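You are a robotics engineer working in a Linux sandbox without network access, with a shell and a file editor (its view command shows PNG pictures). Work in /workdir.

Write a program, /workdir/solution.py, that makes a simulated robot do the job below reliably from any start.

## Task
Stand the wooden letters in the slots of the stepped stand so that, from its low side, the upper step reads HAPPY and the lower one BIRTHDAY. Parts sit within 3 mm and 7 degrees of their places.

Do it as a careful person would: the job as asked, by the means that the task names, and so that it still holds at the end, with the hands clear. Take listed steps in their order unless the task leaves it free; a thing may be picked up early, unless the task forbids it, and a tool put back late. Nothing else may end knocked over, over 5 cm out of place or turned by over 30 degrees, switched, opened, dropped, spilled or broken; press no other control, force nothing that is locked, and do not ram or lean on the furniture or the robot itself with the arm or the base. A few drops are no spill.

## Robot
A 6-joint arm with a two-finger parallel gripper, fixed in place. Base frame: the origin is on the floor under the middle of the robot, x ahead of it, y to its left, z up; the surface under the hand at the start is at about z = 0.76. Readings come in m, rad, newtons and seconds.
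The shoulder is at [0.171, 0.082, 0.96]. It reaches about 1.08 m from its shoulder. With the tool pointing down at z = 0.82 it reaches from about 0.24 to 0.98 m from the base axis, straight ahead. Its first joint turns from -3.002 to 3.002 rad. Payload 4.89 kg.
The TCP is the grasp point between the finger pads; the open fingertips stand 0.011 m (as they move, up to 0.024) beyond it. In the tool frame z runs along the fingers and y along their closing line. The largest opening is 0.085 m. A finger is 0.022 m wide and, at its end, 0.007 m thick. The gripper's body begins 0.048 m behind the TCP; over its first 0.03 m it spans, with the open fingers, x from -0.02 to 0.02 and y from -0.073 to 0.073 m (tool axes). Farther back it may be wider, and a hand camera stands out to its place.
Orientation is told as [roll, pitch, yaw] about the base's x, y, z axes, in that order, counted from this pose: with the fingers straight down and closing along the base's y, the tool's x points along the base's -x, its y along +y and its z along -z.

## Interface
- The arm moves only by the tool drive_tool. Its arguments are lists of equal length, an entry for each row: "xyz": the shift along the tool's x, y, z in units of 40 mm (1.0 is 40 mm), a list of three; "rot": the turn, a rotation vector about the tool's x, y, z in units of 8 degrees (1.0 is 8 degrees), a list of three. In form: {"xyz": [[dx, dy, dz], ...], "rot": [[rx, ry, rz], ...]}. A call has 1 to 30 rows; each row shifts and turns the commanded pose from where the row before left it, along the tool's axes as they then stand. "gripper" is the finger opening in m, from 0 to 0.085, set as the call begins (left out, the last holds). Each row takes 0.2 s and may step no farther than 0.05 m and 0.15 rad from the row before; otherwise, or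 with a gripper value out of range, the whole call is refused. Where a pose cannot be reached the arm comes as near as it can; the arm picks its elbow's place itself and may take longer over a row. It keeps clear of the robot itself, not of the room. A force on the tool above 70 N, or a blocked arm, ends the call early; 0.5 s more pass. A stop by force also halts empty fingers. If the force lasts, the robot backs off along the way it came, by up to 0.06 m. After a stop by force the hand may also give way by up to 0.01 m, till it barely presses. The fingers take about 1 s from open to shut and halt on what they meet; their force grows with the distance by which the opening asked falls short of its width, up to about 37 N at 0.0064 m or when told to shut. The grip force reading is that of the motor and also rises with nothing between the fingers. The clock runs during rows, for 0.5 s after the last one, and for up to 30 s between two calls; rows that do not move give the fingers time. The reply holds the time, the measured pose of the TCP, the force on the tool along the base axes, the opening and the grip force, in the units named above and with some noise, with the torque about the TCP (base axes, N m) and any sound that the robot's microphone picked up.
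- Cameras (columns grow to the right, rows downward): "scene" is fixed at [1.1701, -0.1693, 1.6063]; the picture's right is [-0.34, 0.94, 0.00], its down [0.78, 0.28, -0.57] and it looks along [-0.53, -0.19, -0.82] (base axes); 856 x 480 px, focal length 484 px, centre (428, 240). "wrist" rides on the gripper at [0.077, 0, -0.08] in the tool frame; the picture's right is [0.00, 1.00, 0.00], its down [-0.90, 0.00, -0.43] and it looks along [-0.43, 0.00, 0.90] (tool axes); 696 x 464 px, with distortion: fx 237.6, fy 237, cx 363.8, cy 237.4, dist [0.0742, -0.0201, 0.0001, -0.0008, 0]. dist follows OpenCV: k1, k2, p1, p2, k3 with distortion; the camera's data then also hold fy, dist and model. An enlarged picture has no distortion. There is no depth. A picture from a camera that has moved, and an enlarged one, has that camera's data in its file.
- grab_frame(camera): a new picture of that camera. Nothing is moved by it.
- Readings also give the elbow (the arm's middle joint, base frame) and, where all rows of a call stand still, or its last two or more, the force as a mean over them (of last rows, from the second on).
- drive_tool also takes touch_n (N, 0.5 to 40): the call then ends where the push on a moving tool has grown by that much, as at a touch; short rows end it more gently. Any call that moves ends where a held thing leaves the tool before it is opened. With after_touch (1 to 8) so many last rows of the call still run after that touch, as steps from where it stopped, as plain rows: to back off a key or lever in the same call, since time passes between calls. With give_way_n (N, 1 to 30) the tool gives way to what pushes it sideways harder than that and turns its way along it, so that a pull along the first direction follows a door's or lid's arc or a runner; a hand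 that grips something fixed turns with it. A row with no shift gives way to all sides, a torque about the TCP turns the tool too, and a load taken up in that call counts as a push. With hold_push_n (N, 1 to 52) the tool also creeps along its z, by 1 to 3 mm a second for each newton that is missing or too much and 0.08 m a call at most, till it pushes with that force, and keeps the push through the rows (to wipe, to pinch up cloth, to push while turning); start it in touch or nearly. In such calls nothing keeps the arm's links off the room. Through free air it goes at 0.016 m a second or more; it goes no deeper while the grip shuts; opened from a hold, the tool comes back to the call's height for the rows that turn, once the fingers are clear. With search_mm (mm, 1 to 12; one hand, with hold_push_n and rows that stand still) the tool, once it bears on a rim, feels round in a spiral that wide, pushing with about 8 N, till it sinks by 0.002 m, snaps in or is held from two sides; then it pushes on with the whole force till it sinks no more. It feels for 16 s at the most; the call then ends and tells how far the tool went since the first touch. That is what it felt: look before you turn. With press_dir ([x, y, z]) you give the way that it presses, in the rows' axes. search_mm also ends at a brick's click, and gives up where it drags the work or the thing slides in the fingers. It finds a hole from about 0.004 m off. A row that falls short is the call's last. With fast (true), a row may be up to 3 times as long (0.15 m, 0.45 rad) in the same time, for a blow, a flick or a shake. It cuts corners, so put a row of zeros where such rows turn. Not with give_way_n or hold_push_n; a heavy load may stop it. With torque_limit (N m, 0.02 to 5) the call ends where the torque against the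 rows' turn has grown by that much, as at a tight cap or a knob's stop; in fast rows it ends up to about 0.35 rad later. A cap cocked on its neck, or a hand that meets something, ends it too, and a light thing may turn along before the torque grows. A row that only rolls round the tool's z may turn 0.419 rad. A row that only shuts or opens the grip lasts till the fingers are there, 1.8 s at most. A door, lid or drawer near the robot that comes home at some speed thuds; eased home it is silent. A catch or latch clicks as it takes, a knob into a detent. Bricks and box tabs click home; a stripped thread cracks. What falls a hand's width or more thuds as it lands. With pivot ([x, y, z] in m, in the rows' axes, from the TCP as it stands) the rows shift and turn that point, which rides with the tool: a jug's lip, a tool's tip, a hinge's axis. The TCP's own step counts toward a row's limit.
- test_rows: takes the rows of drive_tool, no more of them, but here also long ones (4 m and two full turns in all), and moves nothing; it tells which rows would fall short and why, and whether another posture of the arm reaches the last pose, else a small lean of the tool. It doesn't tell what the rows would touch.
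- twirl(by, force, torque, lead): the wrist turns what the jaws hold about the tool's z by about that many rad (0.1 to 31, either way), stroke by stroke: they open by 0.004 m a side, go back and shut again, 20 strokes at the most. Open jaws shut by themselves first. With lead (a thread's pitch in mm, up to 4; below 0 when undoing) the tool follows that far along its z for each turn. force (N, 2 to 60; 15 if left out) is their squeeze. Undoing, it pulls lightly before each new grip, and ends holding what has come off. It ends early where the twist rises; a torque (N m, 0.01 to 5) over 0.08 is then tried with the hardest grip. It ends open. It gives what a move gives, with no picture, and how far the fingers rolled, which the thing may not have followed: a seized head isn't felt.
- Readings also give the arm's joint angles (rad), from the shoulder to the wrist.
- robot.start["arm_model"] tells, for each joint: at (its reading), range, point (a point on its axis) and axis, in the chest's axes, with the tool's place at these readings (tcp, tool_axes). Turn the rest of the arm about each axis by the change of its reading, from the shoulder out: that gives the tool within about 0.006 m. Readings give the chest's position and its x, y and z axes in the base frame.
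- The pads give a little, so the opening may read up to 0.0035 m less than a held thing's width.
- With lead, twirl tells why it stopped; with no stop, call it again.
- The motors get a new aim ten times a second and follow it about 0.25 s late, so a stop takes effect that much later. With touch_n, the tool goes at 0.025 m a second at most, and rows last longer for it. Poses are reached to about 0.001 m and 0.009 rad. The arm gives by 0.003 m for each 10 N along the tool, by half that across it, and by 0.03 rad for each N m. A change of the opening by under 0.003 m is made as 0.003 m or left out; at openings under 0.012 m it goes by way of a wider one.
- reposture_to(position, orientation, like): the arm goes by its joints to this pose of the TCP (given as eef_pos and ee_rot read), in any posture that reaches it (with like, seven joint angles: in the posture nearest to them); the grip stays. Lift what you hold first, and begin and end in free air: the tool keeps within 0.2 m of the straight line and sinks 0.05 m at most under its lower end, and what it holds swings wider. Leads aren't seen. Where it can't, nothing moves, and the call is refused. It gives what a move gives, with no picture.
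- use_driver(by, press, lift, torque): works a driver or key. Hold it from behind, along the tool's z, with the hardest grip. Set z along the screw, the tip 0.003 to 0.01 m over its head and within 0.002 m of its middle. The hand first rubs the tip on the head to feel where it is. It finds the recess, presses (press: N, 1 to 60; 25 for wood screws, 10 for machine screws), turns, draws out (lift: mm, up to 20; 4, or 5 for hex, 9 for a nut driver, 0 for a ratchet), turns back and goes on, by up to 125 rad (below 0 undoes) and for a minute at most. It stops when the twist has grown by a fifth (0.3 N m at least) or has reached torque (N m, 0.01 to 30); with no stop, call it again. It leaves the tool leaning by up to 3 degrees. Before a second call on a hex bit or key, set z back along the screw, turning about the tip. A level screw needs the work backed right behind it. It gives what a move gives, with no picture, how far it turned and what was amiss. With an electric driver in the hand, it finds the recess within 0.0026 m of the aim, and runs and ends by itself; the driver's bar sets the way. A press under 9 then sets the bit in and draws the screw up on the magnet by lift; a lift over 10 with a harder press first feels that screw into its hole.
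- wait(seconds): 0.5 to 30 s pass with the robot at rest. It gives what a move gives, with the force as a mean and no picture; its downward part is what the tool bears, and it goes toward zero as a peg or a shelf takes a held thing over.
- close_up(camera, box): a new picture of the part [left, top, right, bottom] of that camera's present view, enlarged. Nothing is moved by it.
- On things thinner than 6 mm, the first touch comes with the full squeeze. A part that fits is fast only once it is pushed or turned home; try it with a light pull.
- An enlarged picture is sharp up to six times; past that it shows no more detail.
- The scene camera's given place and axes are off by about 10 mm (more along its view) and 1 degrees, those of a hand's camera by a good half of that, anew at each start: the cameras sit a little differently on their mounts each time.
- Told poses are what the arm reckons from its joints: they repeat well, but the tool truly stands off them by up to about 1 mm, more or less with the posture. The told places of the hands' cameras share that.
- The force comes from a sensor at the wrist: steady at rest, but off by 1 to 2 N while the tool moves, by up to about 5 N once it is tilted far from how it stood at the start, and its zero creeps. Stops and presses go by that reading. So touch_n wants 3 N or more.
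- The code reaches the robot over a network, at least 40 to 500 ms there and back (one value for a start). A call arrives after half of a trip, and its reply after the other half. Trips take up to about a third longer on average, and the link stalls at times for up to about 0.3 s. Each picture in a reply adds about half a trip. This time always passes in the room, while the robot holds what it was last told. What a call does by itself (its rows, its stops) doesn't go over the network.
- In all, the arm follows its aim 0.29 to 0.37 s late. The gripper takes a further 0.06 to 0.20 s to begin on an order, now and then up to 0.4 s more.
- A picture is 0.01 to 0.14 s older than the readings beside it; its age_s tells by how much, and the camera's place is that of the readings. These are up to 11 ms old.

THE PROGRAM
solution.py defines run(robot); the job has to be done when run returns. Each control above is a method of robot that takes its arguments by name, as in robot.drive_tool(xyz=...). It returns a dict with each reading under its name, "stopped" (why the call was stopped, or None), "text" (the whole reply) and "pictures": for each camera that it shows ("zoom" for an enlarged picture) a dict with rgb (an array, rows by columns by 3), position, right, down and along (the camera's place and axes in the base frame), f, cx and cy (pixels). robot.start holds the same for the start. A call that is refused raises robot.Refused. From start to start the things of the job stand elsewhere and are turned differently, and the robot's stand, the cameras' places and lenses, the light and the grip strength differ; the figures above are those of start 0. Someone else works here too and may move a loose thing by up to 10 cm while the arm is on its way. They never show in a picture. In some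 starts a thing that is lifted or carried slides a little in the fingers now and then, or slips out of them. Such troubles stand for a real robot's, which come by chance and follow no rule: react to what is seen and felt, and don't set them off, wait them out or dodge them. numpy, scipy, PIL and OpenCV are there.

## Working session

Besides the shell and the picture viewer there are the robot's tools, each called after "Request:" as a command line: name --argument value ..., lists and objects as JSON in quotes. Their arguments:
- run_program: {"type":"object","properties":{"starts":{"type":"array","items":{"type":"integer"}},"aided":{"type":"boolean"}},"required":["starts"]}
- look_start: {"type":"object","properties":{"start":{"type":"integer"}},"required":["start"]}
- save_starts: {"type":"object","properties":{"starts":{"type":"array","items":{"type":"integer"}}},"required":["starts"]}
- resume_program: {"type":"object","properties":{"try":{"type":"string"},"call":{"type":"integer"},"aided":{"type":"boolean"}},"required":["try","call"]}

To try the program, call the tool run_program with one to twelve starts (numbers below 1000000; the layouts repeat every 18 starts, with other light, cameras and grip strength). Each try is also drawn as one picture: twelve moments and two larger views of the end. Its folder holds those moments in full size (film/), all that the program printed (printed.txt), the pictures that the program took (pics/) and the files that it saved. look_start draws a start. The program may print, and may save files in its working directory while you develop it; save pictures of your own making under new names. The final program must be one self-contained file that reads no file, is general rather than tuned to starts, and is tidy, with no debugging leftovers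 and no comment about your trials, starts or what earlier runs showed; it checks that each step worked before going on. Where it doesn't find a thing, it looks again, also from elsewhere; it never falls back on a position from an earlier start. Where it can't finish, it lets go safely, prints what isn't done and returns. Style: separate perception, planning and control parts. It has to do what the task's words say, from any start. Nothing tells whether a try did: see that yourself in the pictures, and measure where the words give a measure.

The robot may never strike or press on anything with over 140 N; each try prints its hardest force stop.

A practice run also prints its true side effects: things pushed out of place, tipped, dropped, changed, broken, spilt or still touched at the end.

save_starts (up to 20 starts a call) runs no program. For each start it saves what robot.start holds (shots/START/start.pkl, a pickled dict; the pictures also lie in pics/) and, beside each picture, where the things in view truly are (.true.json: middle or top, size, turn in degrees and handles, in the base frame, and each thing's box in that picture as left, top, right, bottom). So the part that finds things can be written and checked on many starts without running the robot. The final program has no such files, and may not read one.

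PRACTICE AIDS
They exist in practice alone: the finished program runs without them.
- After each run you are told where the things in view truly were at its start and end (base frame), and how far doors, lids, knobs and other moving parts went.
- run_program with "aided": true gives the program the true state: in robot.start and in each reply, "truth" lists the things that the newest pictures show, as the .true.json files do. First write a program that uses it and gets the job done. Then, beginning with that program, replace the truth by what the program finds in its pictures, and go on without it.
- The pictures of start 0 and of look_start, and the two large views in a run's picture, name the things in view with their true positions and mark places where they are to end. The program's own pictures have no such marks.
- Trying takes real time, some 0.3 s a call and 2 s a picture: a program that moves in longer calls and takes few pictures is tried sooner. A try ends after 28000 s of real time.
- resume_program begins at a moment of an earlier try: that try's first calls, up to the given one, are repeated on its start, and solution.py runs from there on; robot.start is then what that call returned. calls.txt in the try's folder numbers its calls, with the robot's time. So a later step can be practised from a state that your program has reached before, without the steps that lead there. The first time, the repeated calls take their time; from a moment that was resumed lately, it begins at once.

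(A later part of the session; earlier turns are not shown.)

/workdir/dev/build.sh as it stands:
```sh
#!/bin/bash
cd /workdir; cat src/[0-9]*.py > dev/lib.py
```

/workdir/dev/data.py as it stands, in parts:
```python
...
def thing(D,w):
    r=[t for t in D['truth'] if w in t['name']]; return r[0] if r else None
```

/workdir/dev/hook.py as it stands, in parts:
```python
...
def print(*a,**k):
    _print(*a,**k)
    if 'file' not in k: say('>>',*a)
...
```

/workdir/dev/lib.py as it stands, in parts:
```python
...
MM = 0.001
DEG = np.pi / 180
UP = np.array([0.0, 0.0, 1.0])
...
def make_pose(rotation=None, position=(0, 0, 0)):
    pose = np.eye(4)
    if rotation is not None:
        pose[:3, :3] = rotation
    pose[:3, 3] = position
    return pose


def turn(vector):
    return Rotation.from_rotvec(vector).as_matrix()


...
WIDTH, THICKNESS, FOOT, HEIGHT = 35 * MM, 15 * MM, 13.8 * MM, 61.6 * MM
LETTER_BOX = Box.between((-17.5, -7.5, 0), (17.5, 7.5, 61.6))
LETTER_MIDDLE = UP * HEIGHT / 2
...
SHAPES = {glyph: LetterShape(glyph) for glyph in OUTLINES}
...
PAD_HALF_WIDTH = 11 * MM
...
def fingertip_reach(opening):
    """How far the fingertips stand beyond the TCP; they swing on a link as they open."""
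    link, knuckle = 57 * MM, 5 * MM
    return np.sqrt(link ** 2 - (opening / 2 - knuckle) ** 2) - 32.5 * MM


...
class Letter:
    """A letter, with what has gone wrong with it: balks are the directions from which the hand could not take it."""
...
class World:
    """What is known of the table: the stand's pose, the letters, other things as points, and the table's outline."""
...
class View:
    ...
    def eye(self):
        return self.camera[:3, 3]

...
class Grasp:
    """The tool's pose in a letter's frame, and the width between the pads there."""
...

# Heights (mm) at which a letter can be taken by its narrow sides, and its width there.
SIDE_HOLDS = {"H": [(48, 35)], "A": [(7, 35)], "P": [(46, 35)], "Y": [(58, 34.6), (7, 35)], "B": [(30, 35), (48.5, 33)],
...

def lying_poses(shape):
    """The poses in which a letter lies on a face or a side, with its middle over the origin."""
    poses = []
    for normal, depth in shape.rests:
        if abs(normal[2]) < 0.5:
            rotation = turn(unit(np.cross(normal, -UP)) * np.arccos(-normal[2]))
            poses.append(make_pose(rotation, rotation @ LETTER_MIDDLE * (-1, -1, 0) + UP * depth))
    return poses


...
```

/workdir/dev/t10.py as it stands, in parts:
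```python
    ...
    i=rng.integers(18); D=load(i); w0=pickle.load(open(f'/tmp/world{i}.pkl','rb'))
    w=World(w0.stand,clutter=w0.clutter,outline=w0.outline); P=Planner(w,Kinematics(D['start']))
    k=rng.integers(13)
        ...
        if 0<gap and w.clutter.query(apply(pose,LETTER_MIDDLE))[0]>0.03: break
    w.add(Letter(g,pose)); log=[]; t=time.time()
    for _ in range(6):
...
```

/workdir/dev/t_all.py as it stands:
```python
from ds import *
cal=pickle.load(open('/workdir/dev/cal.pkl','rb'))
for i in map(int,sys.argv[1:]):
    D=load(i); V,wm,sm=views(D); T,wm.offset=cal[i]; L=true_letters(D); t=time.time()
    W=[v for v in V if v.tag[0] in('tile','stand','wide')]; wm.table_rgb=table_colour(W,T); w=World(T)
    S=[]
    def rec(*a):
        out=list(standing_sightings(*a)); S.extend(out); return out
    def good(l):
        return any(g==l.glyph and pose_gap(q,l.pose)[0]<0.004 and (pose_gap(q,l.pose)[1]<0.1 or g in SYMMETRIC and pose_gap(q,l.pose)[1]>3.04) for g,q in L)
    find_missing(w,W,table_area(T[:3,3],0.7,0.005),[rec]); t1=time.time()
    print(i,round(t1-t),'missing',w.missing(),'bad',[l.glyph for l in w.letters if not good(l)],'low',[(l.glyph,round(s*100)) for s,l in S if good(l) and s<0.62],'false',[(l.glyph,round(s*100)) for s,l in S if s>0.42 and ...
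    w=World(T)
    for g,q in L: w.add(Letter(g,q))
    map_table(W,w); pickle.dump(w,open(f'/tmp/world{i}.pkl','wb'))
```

```bash
cd /workdir; python3 - <<'E'
s=open('src/55_plan.py').read()
a=s.index('# Heights (mm) at which'); b=s.index('def lying_poses')
s=s[:a]+'''# Heights (mm) at which a letter can be taken by its narrow sides, and its width there; the foot is one more.
SIDE_HOLDS = {"H": [(48, 35)], "A": [], "P": [(46, 35)], "Y": [(58, 34.6)], "B": [(30, 35), (48.5, 33)],
              "I": [(57, 24.8)], "R": [(46, 35)], "T": [(57, 35)], "D": [(42, 35)]}
FOOT_HOLD = (7, 35)


@lru_cache
def grasps_of(glyph):
    """All ways to hold a letter: by its faces, ends or sides, leaning about the closing line, either way round."""
    grasps = []

    def add(closing, along, tip, span, cost):
        for y in (closing, -closing):
            axes = np.column_stack([np.cross(y, along), y, along])
            grasps.append(Grasp(make_pose(axes, tip - along * fingertip_reach(span)), span, cost))

    def add_lying(closing, down, depth, lean, anchor, span, cost):
        """For a letter that rests on the side that faces down: as deep past the anchor as the table allows."""
        along = turn(closing * lean) @ down
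        free = depth - anchor @ down - 3 * MM - PAD_HALF_WIDTH * abs(np.sin(lean))
        add(closing, along, anchor + along * min(free / np.cos(lean), 12 * MM), span, cost)

    x, y = np.eye(3)[:2]
    for lean in np.array([0, 10, -10, 20, -20, 30, -30, 40, -40, 50, -50, 60, -60]) * DEG:
        along = x * np.sin(lean) - UP * np.cos(lean)
        add(y, along, UP * 46 * MM + along * 14 * MM, THICKNESS, abs(lean))
        add(y, along, UP * 48 * MM + along * 5 * MM, THICKNESS, abs(lean) + 1)
    for (down, depth), lean in product(SHAPES[glyph].rests, np.array([0, 25, -25, 42, -42, 57, -57]) * DEG):
        for height in np.array([40, 26, 9]) * MM if not down[1] and down[2] > -0.5 else []:
            add_lying(y, down, depth, lean, UP * height, THICKNESS, 3 + 20 * abs(height - 26 * MM))
    for down, lean in product((x, -x, y, -y), np.array([0, 20, -20, 40, -40]) * DEG):
        add_lying(UP, down, abs(down) @ LETTER_BOX.half, lean, LETTER_MIDDLE, HEIGHT, 3 + abs(lean))
    holds = np.array(SIDE_HOLDS[glyph] + [FOOT_HOLD]) * MM
    for (height, span), lean in product(holds, np.arange(-150, 151, 15) * DEG):
        along = y * np.sin(lean) - UP * np.cos(lean)
        if abs(lean) < 50 * DEG and height > FOOT:
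            add(x, along, UP * height + along * 9 * MM, span, 1 + abs(lean))
        if abs(lean) > 20 * DEG or glyph == "A":
            # The leading corner of the pads stays just short of the face that a lying letter rests on.
            corner = y * np.sign(lean) * (THICKNESS / 2 - 2.5 * MM) + UP * height
            across = np.cross(x, along)
            tip = corner - across * np.sign(round(across[1] * lean, 6)) * PAD_HALF_WIDTH
            tip[2] = max(tip[2], 3 * MM + PAD_HALF_WIDTH * abs(np.sin(lean))) if along[2] < 0 else tip[2]
            add(x, along, tip, span, 1.5 + abs(abs(lean) - 45 * DEG) + (height < FOOT))
    return grasps


'''+s[b:]
open('src/55_plan.py','w').write(s)
s=open('dev/t10.py').read()
s=s.replace("w=World(w0.stand,clutter=w0.clutter,outline=w0.outline);","w=World(w0.stand,clutter=w0.clutter,outline=w0.outline);")
s=s.replace("    w.add(Letter(g,pose)); log=[]","""    if len(sys.argv)>3:
        c=w.clutter.data; dome=[t for t in D['things'] if 'dome' in t['name']] if 'things' in D else []
        from data import thing
        pl=np.array(thing(D,'side plate')['centre']); w.clutter=cKDTree(c[(c[:,2]<0.805)|(np.linalg.norm(c[:,:2]-pl[:2],axis=1)>0.15)])
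    w.add(Letter(g,pose)); log=[]""")
open('dev/t10.py','w').write(s)
E
dev/build.sh; cd dev;  export OMP_NUM_THREADS=1; python3 -c "
from lib import *
print({g:len(grasps_of(g)) for g in SHAPES})"; (python3 t_all.py 0 1 2 3 4 5 6 7 8 > /tmp/a0.txt 2>&1 &  python3 t_all.py 9 10 11 12 13 14 15 16 17 > /tmp/a1.txt 2>&1; wait);  (timeout 300 python3 t10.py 2 50 > /tmp/a0.txt 2>&1 &  timeout 300 python3 t10.py 2 50 low > /tmp/a1.txt 2>&1; wait); cat /tmp/a0.txt /tmp/a1.txt
```

```text
{'H': 304, 'A': 218, 'P': 304, 'Y': 304, 'B': 396, 'I': 304, 'R': 304, 'T': 304, 'D': 304}
BAD 8 I low [36. 92.] gap 23 zaxis [ 0.97 -0.23  0.  ] rest [-0. -1.  0.] [] 0
BAD 1 A up [79. 90.] gap 14 zaxis [-0.82  0.57  0.  ] rest [-0. -1.  0.] [] 0
BAD 2 R low [51. 98.] gap 20 zaxis [-0.21 -0.98  0.  ] rest [-0.  1.  0.] [] 0
BAD 7 H low [54. 82.] gap 3 zaxis [-0.47 -0.88  0.  ] rest [-0.  1.  0.] [] 1
BAD 15 I low [ 92. -83.] gap 12 zaxis [ 0.77  0.63 -0.11] rest [ 1.   0.  -0.1] [] 1
BAD 7 A low [-145.   59.] gap 1 zaxis [ 0.95 -0.19 -0.24] rest [-1.   0.  -0.2] [] 1
BAD 8 R low [24. 89.] gap 18 zaxis [ 0.67 -0.75  0.  ] rest [-1.  0.  0.] [] 1
BAD 13 I low [155.  99.] gap 21 zaxis [-0.23  0.97  0.  ] rest [-0. -1.  0.] [] 0
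BAD 11 Y low [82. 56.] gap 1 zaxis [ 0. -0. -1.] rest [ 0.  0. -1.] [] 2
41
BAD 1 A up [79. 90.] gap 14 zaxis [-0.82  0.57  0.  ] rest [-0. -1.  0.] [] 0
BAD 2 R low [51. 98.] gap 20 zaxis [-0.21 -0.98  0.  ] rest [-0.  1.  0.] [] 0
BAD 7 H low [54. 82.] gap 3 zaxis [-0.47 -0.88  0.  ] rest [-0.  1.  0.] [] 1
BAD 7 A low [-145.   59.] gap 1 zaxis [ 0.95 -0.19 -0.24] rest [-1.   0.  -0.2] [] 1
BAD 13 I low [155.  99.] gap 21 zaxis [-0.23  0.97  0.  ] rest [-0. -1.  0.] [] 0
BAD 11 Y low [82. 56.] gap 1 zaxis [ 0. -0. -1.] rest [ 0.  0. -1.] [] 2
44
```

```bash
cd /workdir && ls && wc -l src/*.py dev/*.py && cat dev/mk.sh dev/build.sh && ls runs | tail -20
```

```text
dev
pics
runs
shots
solution.py
src
start0
view
   326 src/10_head.py
    92 src/15_world.py
   280 src/20_view.py
   105 src/25_stand.py
   235 src/35_letters.py
    75 src/40_clutter.py
    60 src/50_kin.py
   273 src/55_plan.py
   109 src/70_arm.py
   371 src/80_job.py
    73 dev/base.py
     8 dev/data.py
    47 dev/drop.py
    25 dev/ds.py
     3 dev/ed.py
    31 dev/exp1.py
    34 dev/exp2.py
    50 dev/exp3.py
    14 dev/exp4.py
    37 dev/exp5.py
    71 dev/fit0.py
    45 dev/hook.py
     1 dev/layouts.py
  1926 dev/lib.py
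     9 dev/mont.py
    15 dev/probe.py
    22 dev/rect0.py
    15 dev/rect1.py
    26 dev/replay.py
     9 dev/rp.py
    18 dev/stub.py
    23 dev/t1.py
    31 dev/t10.py
    18 dev/t2.py
    16 dev/t3.py
    11 dev/t4.py
    27 dev/t5.py
    13 dev/t6.py
    27 dev/t7.py
    12 dev/t8.py
    15 dev/t9.py
    15 dev/t_all.py
    10 dev/t_cal.py
    13 dev/t_clut.py
    25 dev/t_col.py
    22 dev/t_let.py
    13 dev/t_pal.py
    12 dev/t_plan.py
     4 dev/t_show.py
    14 dev/t_stand.py
  4726 total
#!/bin/bash
cd /workdir; dev/build.sh; cat dev/lib.py "$@" > solution.py; python3 -c "import runpy; runpy.run_path('/workdir/solution.py')"; rm -f log.txt
#!/bin/bash
cd /workdir; cat src/[0-9]*.py > dev/lib.py
009_start34
010_start29
011_start29
012_start29
013_start0
014_start29
014_start36
015_start38
015_start44
015_start46
015_start47
015_start51
015_start52
016_start52
017_start52
017_start55
017_start57
017_start58
017_start59
017_start60
```

```bash
cd /workdir && cat src/10_head.py src/15_world.py src/20_view.py
```

```text
"""Stand the wooden letters in the stepped stand so that it reads HAPPY over BIRTHDAY.

The file has five parts: shapes, perception, planning, control, and the job that joins them.
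Lengths are metres and poses are 4x4 matrices in the base frame unless a name says otherwise.
"""
from dataclasses import dataclass, field
from functools import cached_property, lru_cache
from itertools import product
from operator import itemgetter

import cv2
import numpy as np
from scipy import ndimage
from scipy.optimize import least_squares
from scipy.spatial import ConvexHull, cKDTree
from scipy.spatial.transform import Rotation

MM = 0.001
DEG = np.pi / 180
UP = np.array([0.0, 0.0, 1.0])
TABLE_Z = 0.76


# ======================================================================================
# Shapes: poses, the letters, the stand and the hand
# ======================================================================================

def make_pose(rotation=None, position=(0, 0, 0)):
    pose = np.eye(4)
    if rotation is not None:
        pose[:3, :3] = rotation
    pose[:3, 3] = position
    return pose


def turn(vector):
    return Rotation.from_rotvec(vector).as_matrix()


def turn_vector(rotation):
    return Rotation.from_matrix(rotation).as_rotvec()


def flat_pose(x, y, z, yaw):
    return make_pose(turn(UP * yaw), (x, y, z))


def yaw_of(pose):
    return np.arctan2(pose[1, 0], pose[0, 0])


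def inverse(pose):
    return make_pose(pose[:3, :3].T, -pose[:3, 3] @ pose[:3, :3])


def apply(pose, points):
    return np.asarray(points) @ pose[:3, :3].T + pose[:3, 3]


def shifted(pose, offset):
    return make_pose(pose[:3, :3], pose[:3, 3] + offset)


def raised(pose, height):
    return shifted(pose, UP * height)


def unit(vectors):
    return vectors / np.maximum(np.linalg.norm(vectors, axis=-1, keepdims=True), 1e-12)


def pose_gap(a, b):
    """Distance and angle between two poses."""
    return np.linalg.norm(a[:3, 3] - b[:3, 3]), np.linalg.norm(turn_vector(a[:3, :3].T @ b[:3, :3]))


@dataclass
class Box:
    pose: np.ndarray
    half: np.ndarray

    @staticmethod
    def between(low_mm, high_mm):
        low, high = np.array(low_mm) * MM, np.array(high_mm) * MM
        return Box(make_pose(position=(low + high) / 2), abs(high - low) / 2)

    def placed(self, pose):
        return Box(pose @ self.pose, self.half)

    def grown(self, margin):
        return Box(self.pose, self.half + margin)

    def corners(self):
        return apply(self.pose, np.array(list(product((-1, 1), repeat=3))) * self.half)

    def skin(self, spacing):
        """Points that cover the surface."""
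        ticks = [np.linspace(-1, 1, int(np.ceil(2 * h / spacing)) + 1) for h in self.half]
        grid = np.stack(np.meshgrid(*ticks), -1).reshape(-1, 3)
        return apply(self.pose, grid[abs(grid).max(1) > 0.999] * self.half)

    def holds(self, points):
        return (abs(apply(inverse(self.pose), points)) < self.half).all(-1)

    def hides(self, points, eye):
        """Which of the points cannot be seen from the eye because of this box."""
        back = inverse(self.pose)
        start = apply(back, points)
        ray = apply(back, eye) - start + 1e-12
        a, b = (-self.half - start) / ray, (self.half - start) / ray
        return np.minimum(np.maximum(a, b).min(1), 1) > np.maximum(np.minimum(a, b).max(1), 0)


def stacked(boxes):
    poses = np.array([box.pose for box in boxes])
    return poses[:, :3, 3], poses[:, :3, :3].transpose(0, 2, 1), np.array([box.half for box in boxes])


def box_gap(first, second):
    """The least gap between two stacks of boxes, by separating axes; below zero where they overlap."""
    (centre_a, axes_a, half_a), (centre_b, axes_b, half_b) = first, second
    reach = np.linalg.norm(half_a, axis=1)[:, None] + np.linalg.norm(half_b, axis=1)
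    a, b = np.nonzero(np.linalg.norm(centre_a[:, None] - centre_b, axis=2) < reach + 0.04)
    if not len(a):
        return 0.04
    crossed = np.cross(axes_a[a, :, None], axes_b[b, None]).reshape(-1, 9, 3)
    axes = np.concatenate([axes_a[a], axes_b[b], unit(crossed + 1e-9)], 1)
    gaps = abs(axes @ (centre_b[b] - centre_a[a])[..., None])
    for own_axes, half in ((axes_a[a], half_a[a]), (axes_b[b], half_b[b])):
        gaps -= abs(axes @ own_axes.transpose(0, 2, 1)) @ half[..., None]
    return gaps.max(1).min()


def along_line(a, b, spacing):
    """Points spread over a straight edge, clear of its ends, and the edge's direction at each."""
    a, b = np.array(a, float), np.array(b, float)
    count = max(1, round(np.linalg.norm(b - a) / spacing))
    share = (np.arange(count)[:, None] + 0.5) / count
    return a + share * (b - a), np.tile(unit(b - a), (count, 1))


def arc(x, z, radius, first, last):
    angles = np.linspace(first, last, round(abs(last - first) / 15) + 1) * DEG
    return list(zip(x + radius * np.cos(angles), z + radius * np.sin(angles)))


def mirrored(right_half):
    return right_half + [(-x, z) for x, z in reversed(right_half)]


# A letter's frame: origin under the middle of its foot, z up, x to the right as it is read from -y.
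# Outlines are in mm; the first loop runs counter-clockwise, holes run clockwise.
WIDTH, THICKNESS, FOOT, HEIGHT = 35 * MM, 15 * MM, 13.8 * MM, 61.6 * MM
LETTER_BOX = Box.between((-17.5, -7.5, 0), (17.5, 7.5, 61.6))
LETTER_MIDDLE = UP * HEIGHT / 2
BOWL_HOLE = [(-7.6, 53.1), *arc(0.7, 46.3, 6.8, 90, -90), (-7.6, 39.5)]
OUTLINES = {
    "H": [mirrored([(7.6, 33.8), (7.6, 13.8), (17.5, 13.8), (17.5, 61.6), (7.6, 61.6), (7.6, 42.2)])],
    "A": [mirrored([(5.4, 22.7), (7.4, 13.8), (17.5, 13.8), (5.6, 61.6)]), [(-3.3, 32), (0, 46.6), (3.3, 32)]],
    "P": [[(-17.5, 13.8), (-7.6, 13.8), (-7.6, 31), *arc(2.2, 46.3, 15.3, -90, 90), (-17.5, 61.6)], BOWL_HOLE],
    "Y": [[(0, 43.7), (-6.6, 61.6), (-17.3, 61.6), (-4.9, 33.5), (-4.9, 13.8),
           (4.9, 13.8), (4.9, 33.5), (17.3, 61.6), (6.6, 61.6)]],
    "B": [[(-17.5, 13.8), *arc(3.3, 28, 14.2, -90, 45), (12, 39.8), *arc(2.4, 48.5, 13.1, -30, 90), (-17.5, 61.6)],
          [(-7.6, 53.3), *arc(0.8, 48.4, 4.9, 90, -90), (-7.6, 43.5)],
          [(-7.6, 33.8), *arc(1.9, 28.2, 5.6, 90, -90), (-7.6, 22.6)]],
    "I": [mirrored([(12.4, 13.8), (12.4, 21.4), (4.9, 21.4), (4.9, 54.1), (12.4, 54.1), (12.4, 61.6)])],
    "R": [[(-17.5, 13.8), (-7.6, 13.8), (-7.6, 31), (-1.6, 31), (6.4, 13.8), (17.5, 13.8), (8.5, 32.4),
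           *arc(2.2, 46.3, 15.3, -45, 90), (-17.5, 61.6)], BOWL_HOLE],
    "T": [mirrored([(4.9, 13.8), (4.9, 52.9), (17.5, 52.9), (17.5, 61.6)])],
    "D": [[(-17.5, 13.8), *arc(1, 30.3, 16.5, -90, 0), *arc(1, 45.1, 16.5, 0, 90), (-17.5, 61.6)],
          [(-7.6, 53.1), *arc(0.5, 46.1, 7, 90, 0), *arc(0.5, 29.2, 7, 0, -90), (-7.6, 22.2)]],
}
FOOT_OUTLINE = [(-17.5, 0.6), (17.5, 0.6), (17.5, 13.8), (-17.5, 13.8)]
SYMMETRIC = "HAYIT"
HALF_TURN = make_pose(turn(UP * np.pi))


class LetterShape:
    """A glyph on its foot, as a prism: its edges, its painted surface, and what of them an eye sees."""
    CELL = 0.25 * MM
    CORNER = np.array([-20, -2]) * MM
    middle = LETTER_MIDDLE

    def __init__(self, glyph):
        self.glyph = glyph
        self.loops = [np.array(loop) * MM for loop in OUTLINES[glyph]]
        foot = np.array(FOOT_OUTLINE) * MM
        section = self._raster(self.loops) | self._raster([foot])
        self.core = cv2.erode(section, np.ones((5, 5), np.uint8)) > 0
        pieces = [piece for loop in self.loops + [foot] for piece in self._edges_of(loop, loop is foot)]
        self.points, self.tangents, self.before, self.after, self.sharp = map(np.concatenate, zip(*pieces))
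        self.paint = self._paint_points()
        self.rests = self._rests()

    def _raster(self, loops):
        image = np.zeros((266, 160), np.uint8)
        cv2.fillPoly(image, [np.int32(((loop - self.CORNER) / self.CELL - 0.5) * 16) for loop in loops], 1, shift=4)
        return image

    @staticmethod
    def _edges_of(loop, is_foot):
        """Yields points and directions of edges, the normals of the sides that meet there, and if they crease."""
        def piece(a, b, before, after, sharp):
            points, tangents = along_line(a, b, 2.5 * MM)
            return (points, tangents, *(np.tile(n, (len(points), 1)) for n in (before, after)),
                    np.full(len(points), sharp))

        def outward(a, b):
            return unit(np.array([b[1] - a[1], 0, a[0] - b[0]]))

        half = THICKNESS / 2
        for previous, here, following in zip(np.roll(loop, 1, 0), loop, np.roll(loop, -1, 0)):
            before, after = outward(previous, here), outward(here, following)
            on_foot = not is_foot and abs(here[1] - FOOT) < 0.1 * MM
            if not (on_foot and abs(following[1] - FOOT) < 0.1 * MM):
                for y in (-half, half):
                    yield piece((here[0], y, here[1]), (following[0], y, following[1]), after, after, True)
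            if not (on_foot and abs(here[0]) > WIDTH / 2 - 0.1 * MM):
                yield piece((here[0], -half, here[1]), (here[0], half, here[1]), before, after, before @ after < 0.85)

    def _paint_points(self):
        inside = cv2.erode(self._raster(self.loops), np.ones((11, 11), np.uint8))[6::16, 2::16]
        face = (np.argwhere(inside)[:, ::-1] * 16 + (2, 6)) * self.CELL + self.CORNER
        points = [np.insert(face, 1, y, 1) for y in (-THICKNESS / 2, THICKNESS / 2)]
        rim = self.points[(self.points[:, 1] == THICKNESS / 2) & (self.points[:, 2] > FOOT + 2 * MM)][::2]
        return np.vstack(points + [rim * (1, share, 1) for share in (-0.6, 0, 0.6)])

    def _rests(self):
        """The sides that the letter can lie or stand on: outward normal, and distance from the origin."""
        corners = np.vstack([self.loops[0], [(-WIDTH / 2, 0), (WIDTH / 2, 0)], np.array(FOOT_OUTLINE) * MM])
        hull = corners[ConvexHull(corners).vertices]
        sides = [(unit(np.array([b[1] - a[1], 0, a[0] - b[0]])), a) for a, b in zip(hull, np.roll(hull, -1, 0))
                 if np.linalg.norm(b - a) > 14 * MM]
        return [(normal, normal[::2] @ a) for normal, a in sides] + [
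            (np.array([0, side, 0]), THICKNESS / 2) for side in (-1.0, 1.0)]

    def sees(self, points, eye):
        ray = unit(eye - points)
        exit_y = np.sign(ray[:, 1]) * THICKNESS / 2
        length = np.clip((exit_y - points[:, 1]) / (ray[:, 1] + 1e-12), 0, 70 * MM)
        steps = length[:, None, None] * np.linspace(0.15, 1, 18)[:, None] ** 2
        cells = np.int32((points[:, None, ::2] + steps * ray[:, None, ::2] - self.CORNER) / self.CELL)
        return ~self.core[cells[..., 1].clip(0, 265), cells[..., 0].clip(0, 159)].any(1)

    def edges(self, eye):
        ray = eye - self.points
        grazed = (ray * self.before).sum(1) * (ray * self.after).sum(1) < 0
        chosen = np.flatnonzero(self.sharp | grazed)
        chosen = chosen[self.sees(self.points[chosen], eye)]
        return self.points[chosen], self.tangents[chosen]


SHAPES = {glyph: LetterShape(glyph) for glyph in OUTLINES}


# The stand's frame: origin on the table under its middle, x to the right as it is read, low side at -y.
SLOT_PITCH, SLOT_DEPTH, SLOT_RIM = 44 * MM, 12 * MM, np.array([19, 9, 0]) * MM
STAND_BOXES = [Box.between((-186, -44, 0), (186, 44, 29)), Box.between((-120, 8, 0), (120, 44, 72))]


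@dataclass(eq=False)
class Slot:
    glyph: str
    upper: bool
    mouth: np.ndarray

    def seat(self, stand):
        """The pose of a letter that stands in this slot."""
        return stand @ make_pose(position=self.mouth - UP * SLOT_DEPTH)


SLOTS = [Slot(glyph, upper, np.array([(i - (len(word) - 1) / 2) * SLOT_PITCH, y * MM, z * MM]))
         for word, upper, y, z in (("BIRTHDAY", False, -24, 29), ("HAPPY", True, 26, 72))
         for i, glyph in enumerate(word)]


class StandShape:
    """The edges of the two step tops and of the slot rims that run along the given axes."""
    middle = UP * 36 * MM

    def __init__(self, axes):
        bevel = np.array([0.3, 0.3, 0]) * MM
        tops = [(box.pose[:3, 3] + UP * box.half[2], box.half - bevel, 5 * MM) for box in STAND_BOXES]
        pieces = []
        for centre, half, inset in tops + [(slot.mouth, SLOT_RIM, 2 * MM) for slot in SLOTS]:
            for axis, side in product(axes, (-1, 1)):
                reach, middle = np.zeros(3), centre.copy()
                reach[axis] = half[axis] - inset
                middle[1 - axis] += side * half[1 - axis]
                pieces.append(along_line(middle - reach, middle + reach, (3.5 if axis else 6) * MM))
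        self.points, self.tangents = map(np.concatenate, zip(*pieces))
        self.step = STAND_BOXES[1].grown(np.array([1, 1, -1]) * MM)

    def edges(self, eye):
        seen = ~self.step.hides(self.points, eye)
        return self.points[seen], self.tangents[seen]


STAND, STAND_CROSSWISE = StandShape((0, 1)), StandShape((1,))

# The hand in the tool frame.
TOOL_DOWN = np.diag([-1.0, 1.0, -1.0])
MAX_OPENING = 0.085
PAD_HALF_WIDTH = 11 * MM
HAND_BODY = [Box.between((-20, -30, -62), (20, 30, -47)), Box.between((-31, -42, -100), (31, 42, -62)),
             Box.between((-40, -25, -190), (40, 25, -85)), Box.between((-25, -40, -190), (25, 40, -85)),
             Box.between((-61, -19, -122), (-35, 19, -79)), Box.between((-44, -44, -300), (44, 44, -190))]
CAMERA_BODY = [Box.between((60, -16, -118), (101, 16, -73)), Box.between((35, -8, -126), (65, 8, -100))]


def fingertip_reach(opening):
    """How far the fingertips stand beyond the TCP; they swing on a link as they open."""
    link, knuckle = 57 * MM, 5 * MM
    return np.sqrt(link ** 2 - (opening / 2 - knuckle) ** 2) - 32.5 * MM


def finger_boxes(opening):
    tip, face = fingertip_reach(opening) / MM, opening / 2 / MM
    widest = 60 + 0.32 * face
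    parts = [((-11, face, tip - 9), (11, face + 8, tip)), ((-11, face, tip - 38), (11, face + 13, tip - 9)),
             ((-20, face, tip - 50), (20, face + 18, tip - 35)),
             ((-15, face, tip - 58), (15, face + 31, tip - 40)),
             ((-20, min(face, 14), tip - 76), (20, (face + 31 + widest) / 2 + 3, tip - 54)),
             ((-20, 25, tip - 104), (20, widest, tip - 72))]
    return [Box.between(np.multiply(low, (1, side, 1)), np.multiply(high, (1, side, 1)))
            for low, high in parts for side in (-1, 1)]


@dataclass(eq=False)
class Letter:
    """A letter, with what has gone wrong with it: balks are the directions from which the hand could not take it."""
    glyph: str
    pose: np.ndarray = None
    slot: Slot = None
    confirmed: bool = True
    setbacks: int = 0
    parkings: int = 0
    poor_sights: int = 0
    balks: list = field(default_factory=list)

    @property
    def shape(self):
        return SHAPES[self.glyph]

    @property
    def box(self):
        return LETTER_BOX.placed(self.pose)

    @property
    def middle(self):
        return apply(self.pose, LETTER_MIDDLE)

    @property
    def upright(self):
        return self.pose[2, 2] > np.cos(6 * DEG)


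@dataclass
class World:
    """What is known of the table: the stand's pose, the letters, other things as points, and the table's outline."""
< truncated lines 361-404 >
...= np.linalg.norm(apply(seat, LETTER_MIDDLE) - letter.middle)
            if apart < 3.5 * MM and pose_gap(seat, letter.pose)[1] < 6 * DEG:
                letter.slot, letter.pose = slot, seat

    def seats(self, glyph, slots):
        """Each of these slots that is meant for the glyph, with each pose in which it reads right there."""
        ways = [np.eye(4), HALF_TURN] if glyph in SYMMETRIC else [np.eye(4)]
        return [(slot, slot.seat(self.stand) @ way) for slot in slots if slot.glyph == glyph for way in ways]

    def move_stand(self, pose):
        pose = flat_pose(*pose[:2, 3], self.table_z, yaw_of(pose))
        for letter in self.letters:
            if letter.slot is not None:
                letter.pose = pose @ inverse(self.stand) @ letter.pose
        self.stand = pose


# ======================================================================================
# Perception
# ======================================================================================

TABLE_RGB = np.array([190.0, 125.0, 60.0])
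# Each surface as it looks from lit to shaded where the table looks like TABLE_RGB: (spread, share, colours).
PALETTE = {
    "H": (0.065, 1, "aa5b52 9a3830 711c11 6a260d 561404 470905"),
    "A": (0.045, 1, "e1b44c c8a030 c18b1c a97903 9f710a 754408 744501"),
    "P": (0.045, 1, "6b7abb 3a519e 2a3a78 42354a 282947"),
    "Y": (0.060, 1, "699052 365f27 494417 303b11 19390f 322a06"),
    "B": (0.045, 1, "e78666 e06940 d05020 b74c20 90370c 8b2d05"),
    "I": (0.045, 1, "668f88 467d79 625d47 29605c 2e4137"),
    "R": (0.040, 1, "ea91a3 d76d87 93424e 8e4738 6b2929"),
    "T": (0.040, 1, "9f7db5 885da7 6c408b 542d42 37181c"),
    "D": (0.028, 1, "f0e8dc d0c3b4 b0a490 97816c 846349 504338"),
    "table": (0.028, 8, "e0b8a0 c79a7a b98153 ba7c42 be7c33 c88a30 b77223 a0612e 9d5b21 8e4e12 70400e"),
    "dark": (0.045, 2, "6b5549 624634 432815 2d1c11 321904 1c0d05"),
}
SURFACES = list(PALETTE)


def tone(rgb):
    """Hue and saturation as two numbers, and a little of the brightness as a third."""
    root = np.sqrt(np.asarray(rgb, np.float32) / np.float32(TABLE_RGB) + 0.03)
    red, green, blue = np.moveaxis(root / root.mean(-1, keepdims=True), -1, 0)
    return np.stack([1.3 * (red - green), 0.6 * (blue - green), 0.25 * np.log(root.mean(-1))], -1)


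def grid(*ticks):
    return np.stack(np.meshgrid(*ticks, indexing="ij"), -1)


@lru_cache
def surface_odds():
    """For each surface and each of 64 x 64 x 64 colours, the chance (0 to 255) that the colour shows it."""
    tones, densities = tone(grid(*[np.arange(2, 256, 4)] * 3).reshape(-1, 3)), []
    for spread, share, colours in PALETTE.values():
        known = tone([list(bytes.fromhex(colour)) for colour in colours.split()])
        nearness = [np.exp(-0.5 * ((tones - shade) ** 2).sum(1) / spread ** 2) for shade in known]
        densities.append(share * np.mean(nearness, 0) / spread ** 2)
    return np.uint8(255 * np.array(densities) / (np.sum(densities, 0) + 0.3))


@dataclass
class Mount:
    """How a camera truly sits, in the frame that the robot tells for it, and how the table looks to it."""
    offset: np.ndarray = field(default_factory=lambda: np.eye(4))
    table_rgb: np.ndarray = field(default_factory=TABLE_RGB.copy)


def told_camera(picture):
    axes = np.column_stack([picture["right"], picture["down"], picture["along"]])
    return make_pose(Rotation.from_matrix(axes).as_matrix(), picture["position"])


def sample(image, pixels):
    pixels = np.float32(pixels)
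    return cv2.remap(image, pixels[..., 0], pixels[..., 1], cv2.INTER_LINEAR, borderMode=cv2.BORDER_REPLICATE)


class View:
    """An undistorted picture with its camera, and the parts of the robot that may be in the way."""

    def __init__(self, picture, mount, in_the_way=()):
        self.rgb = np.asarray(picture["rgb"], np.uint8)
        self.size = np.array(self.rgb.shape[1::-1])
        self.focal = picture["f"]
        self.centre = np.array([picture["cx"], picture["cy"]]) - 0.5
        self.told, self.mount, self.in_the_way = told_camera(picture), mount, list(in_the_way)
        self.smooth = cv2.GaussianBlur(np.float32(self.rgb), (0, 0), 0.8)
        self.level = float(np.percentile(self.smooth[::4, ::4].max(2), 75)) + 1
        self.edge_maps = {}

    @property
    def camera(self):
        return self.told @ self.mount.offset

    @property
    def eye(self):
        return self.camera[:3, 3]

    def pixels(self, in_camera):
        return in_camera[..., :2] / np.maximum(in_camera[..., 2:], 1e-3) * self.focal + self.centre

    def project(self, points):
        return self.pixels(apply(inverse(self.camera), points))

    def scale_at(self, point):
        """Pixels per metre."""
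        return self.focal / max(apply(inverse(self.camera), point)[2], 1e-3)

    def inside(self, pixels, margin=3):
        return ((pixels >= margin) & (pixels <= self.size - 1 - margin)).all(-1)

    def shows(self, points, others=()):
        seen = self.inside(self.project(points))
        for box in self.in_the_way + list(others):
            seen &= ~box.hides(points, self.eye)
        return seen

    def cover(self, boxes):
        """The mask of the pixels that these boxes take up."""
        mask = np.zeros(self.rgb.shape[:2], np.uint8)
        for box in boxes:
            outline = self.project(box.corners()).clip(-1e4, 1e4)
            cv2.fillConvexPoly(mask, cv2.convexHull(np.int32(outline.round())), 1)
        return mask > 0

    def edges_of(self, shape, pose, others=()):
        """The visible edge points of a shape: in its own frame, as pixels, and their normals in the picture."""
        points, tangents = shape.edges(apply(inverse(pose), self.eye))
        seen = self.shows(apply(pose, points), others)
        points, tangents = points[seen], tangents[seen]
        pixels = self.project(apply(pose, points))
        run = self.project(apply(pose, points + tangents * MM)) - pixels
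        long = np.linalg.norm(run, axis=1) > 0.2 * MM * self.scale_at(apply(pose, shape.middle))
        return points[long], pixels[long], unit(run[long, ::-1] * (-1, 1))

    @cached_property
    def colours(self):
        """Each pixel's place in surface_odds, with the light's colour and the exposure taken out."""
        rgb = self.smooth * np.float32(TABLE_RGB / self.mount.table_rgb)
        coarse = rgb[::4, ::4]
        wood = np.linalg.norm(tone(coarse)[..., :2], axis=2) < 0.07
        gain = TABLE_RGB.sum() / np.percentile(coarse[wood].sum(1), 55) if wood.mean() > 0.05 else 1.0
        return np.int32(np.clip(rgb * np.clip(gain, 0.6, 1.6), 0, 255) / 4) @ np.int32([4096, 64, 1])

    def chance_of(self, surface, pixels):
        cells = np.int32(np.clip(pixels + 0.5, 0, self.size - 1))
        return surface_odds()[SURFACES.index(surface)][self.colours[cells[..., 1], cells[..., 0]]] / np.float32(255)

    def clear_at(self, pixels, boxes=()):
        """Which pixels lie in the picture and are taken up neither by the robot nor by the boxes."""
        cells = np.int32(np.clip(pixels + 0.5, 0, self.size - 1))
        return self.inside(pixels) & ~self.cover(self.in_the_way + list(boxes))[cells[..., 1], cells[..., 0]]

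    def _map_edges(self, shrink):
        """For each of eight directions, how much more of an edge lies at a pixel than round about it."""
        small = cv2.resize(self.smooth, tuple(-(-self.size // shrink)), interpolation=cv2.INTER_AREA)
        dx, dy = (cv2.Sobel(small, cv2.CV_32F, *order, scale=1 / 8) / self.level for order in ((1, 0), (0, 1)))
        xx, xy, yy = ((a * b).sum(2) for a, b in ((dx, dx), (dx, dy), (dy, dy)))
        strength, angle = xx + yy, np.arctan2(2 * xy, xx - yy)
        clear = strength / (strength + 0.025 ** 2)
        maps = []
        for direction in np.arange(8) * np.pi / 4:
            fitting = clear * np.clip(np.cos(angle - direction), 0, 1) ** 3
            near = cv2.GaussianBlur(cv2.dilate(np.float32(fitting), np.ones((2, 2))), (0, 0), 0.8)
            near = (near + near[np.r_[1:len(near), -1]][:, np.r_[1:near.shape[1], -1]]) / 2
            maps.append(np.int8(120 * (near - 0.7 * cv2.blur(near, (15, 15)))))
        return np.stack(maps)

    def edge_scores(self, pixels, normals, shrink=1):
        """Looks up the edge maps of the picture made so many times smaller; what lies outside scores nothing."""
        if shrink not in self.edge_maps:
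            self.edge_maps[shrink] = self._map_edges(shrink)
        direction = np.int32(np.round(np.arctan2(normals[..., 1], normals[..., 0]) * 8 / np.pi)) % 8
        cells = np.int32(np.clip(pixels + 0.5, 0, self.size - 1)) // shrink
        return self.edge_maps[shrink][direction, cells[..., 1], cells[..., 0]] * self.inside(pixels) / 120

    def nearest_edges(self, pixels, normals, reach):
        """For each pixel, the offset along its normal to the likeliest edge, and how clear that edge is (0 to 1)."""
        offsets = np.arange(-2 * reach - 1.5, 2 * reach + 1.6, 0.5)
        line = pixels[:, None] + offsets[:, None] * normals[:, None]
        beside = normals[:, None, ::-1] * (-1, 1)
        profile = sum(sample(self.smooth, line + k * beside) for k in (-1.5, 0, 1.5)) / 3
        slope = np.linalg.norm(profile[:, 2:] - profile[:, :-2], axis=2) / self.level
        before, here, after, offsets = slope[:, :-2], slope[:, 1:-1], slope[:, 2:], offsets[2:-2]
        clear = here ** 2 / (here ** 2 + 0.03 ** 2) * ((here >= before) & (here > after))
        best = (clear * here ** 0.3 * np.exp(-0.5 * (offsets / reach) ** 2)).argmax(1)
        before, here, after, clear = (a[np.arange(len(best)), best] for a in (before, here, after, clear))
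        fraction = 0.25 * (before - after) / np.minimum(before - 2 * here + after, -1e-6)
        return offsets[best] + np.clip(fraction, -1, 1), clear


score_of = itemgetter(0)
ON_TABLE = np.array([0.02, 0.02, 0.0003, 0.002, 0.002, 0.3])


def nudged(pose, middle, step, axes=np.eye(3)):
    """The pose after a shift and a turn about a point of the thing, both given along these axes."""
    rotation = turn(axes @ step[3:6]) @ pose[:3, :3]
    return make_pose(rotation, apply(pose, middle) + axes @ step[:3] - rotation @ middle)


def align(shape, pose, views, spread, reaches_mm, others=(), axes=np.eye(3), mount_spread=None):
    """Fits a shape's edges to those of the pictures. The spread tells how far the pose may be off in shift and
    turn. With a mount_spread, the mount that the views share is corrected as well."""
    spread = np.array(spread) if mount_spread is None else np.r_[spread, mount_spread]
    mounts = [view.mount.offset for view in views]
    step = np.zeros(len(spread))

    def mount_at(index, step):
        return mounts[index] if mount_spread is None else mounts[index] @ make_pose(turn(step[9:]), step[6:9])

    def projected(matches, step):
        moved = nudged(pose, shape.middle, step, axes)
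        return np.concatenate([
            (views[i].pixels(apply(inverse(views[i].told @ mount_at(i, step)) @ moved, points)) * normals).sum(1)
            for i, points, normals, *_ in matches])

    for reach_mm in reaches_mm:
        matches, moved = [], nudged(pose, shape.middle, step, axes)
        for i, view in enumerate(views):
            points, pixels, normals = view.edges_of(shape, moved, others)
            if len(points) >= 10:
                reach = max(1.0, reach_mm * MM * view.scale_at(apply(moved, points.mean(0))))
                offsets, clear = view.nearest_edges(pixels, normals, reach)
                matches.append((i, points, normals, (pixels * normals).sum(1) + offsets, clear,
                                np.full(len(points), reach / 2)))
        if not matches:
            break
        target, clear, width = (np.concatenate([match[k] for match in matches]) for k in (3, 4, 5))
        here = projected(matches, step)
        slopes = np.column_stack([(projected(matches, step + 1e-5 * e) - here) / 1e-5 for e in np.eye(len(step))])
        change = np.zeros(len(step))
        for _ in range(4):
            misses = (target - here - slopes @ change) / width
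            weights = clear / (1 + misses ** 2) / (3 * width) ** 2
            change = np.linalg.solve(slopes.T @ (slopes * weights[:, None]) + np.diag(spread ** -2),
                                     slopes.T @ (weights * (target - here)) - step / spread ** 2)
        step += change
        for i, view in enumerate(views):
            view.mount.offset = mount_at(i, step)
    return nudged(pose, shape.middle, step, axes)


def edge_matches(shape, pose, views, others=()):
    """For each visible edge point of the shape, how well the pictures bear it out, from 0 to 1."""
    matches = []
    for view in views:
        points, pixels, normals = view.edges_of(shape, pose, others)
        if len(points):
            reach = max(0.8, 0.5 * MM * view.scale_at(apply(pose, points.mean(0))))
            offsets, clear = view.nearest_edges(pixels, normals, reach)
            matches.extend(clear * np.exp(-0.5 * (offsets / reach) ** 2))
    return matches


def edge_support(shape, pose, views, others=()):
    """The share of the shape's visible edges that the pictures bear out; low if little of it is in view."""
    matches = edge_matches(shape, pose, views, others)
    return sum(matches) / max(len(matches), 30)


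def shifts_within(reach, step, heights=(0.0,)):
    ticks = np.arange(-round(reach / step), round(reach / step) + 1) * step
    shifts = grid(ticks, ticks, heights).reshape(-1, 3)
    return shifts[np.linalg.norm(shifts[:, :2], axis=1) < reach + step / 2]


def shifted_pixels(view, points, shifts):
    """The pixels of the points under each shift, as an array of shifts by points."""
    back = inverse(view.camera)
    return view.pixels(np.float32(apply(back, points)) + np.float32(shifts @ back[:3, :3].T)[:, None])


def edge_fit(shape, pose, shifts, views, others=()):
    """How well the shape's edges meet those of the pictures under each shift."""
    total, count = np.zeros(len(shifts)), 0
    step = np.linalg.norm(np.diff(shifts, axis=0), axis=1).min()
    for view in views:
        points, _, normals = view.edges_of(shape, pose, others)
        if len(points):
            points = apply(pose, points)
            shrink = 2 ** int(np.clip(np.log2(step * view.scale_at(points.mean(0)) / 1.8), 0, 3))
            total += view.edge_scores(shifted_pixels(view, points, shifts), normals, shrink).sum(1)
            count += len(points)
    return total / max(count, 30)


def best_distinct(tries, count, distance, angle):
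    """The poses of the best (score, pose) tries, leaving out those close to a better one."""
    chosen = []
    for _, pose in sorted(tries, key=score_of, reverse=True):
        if len(chosen) < count and all(np.greater(pose_gap(pose, other), (distance, angle)).any() for other in chosen):
            chosen.append(pose)
    return chosen
```

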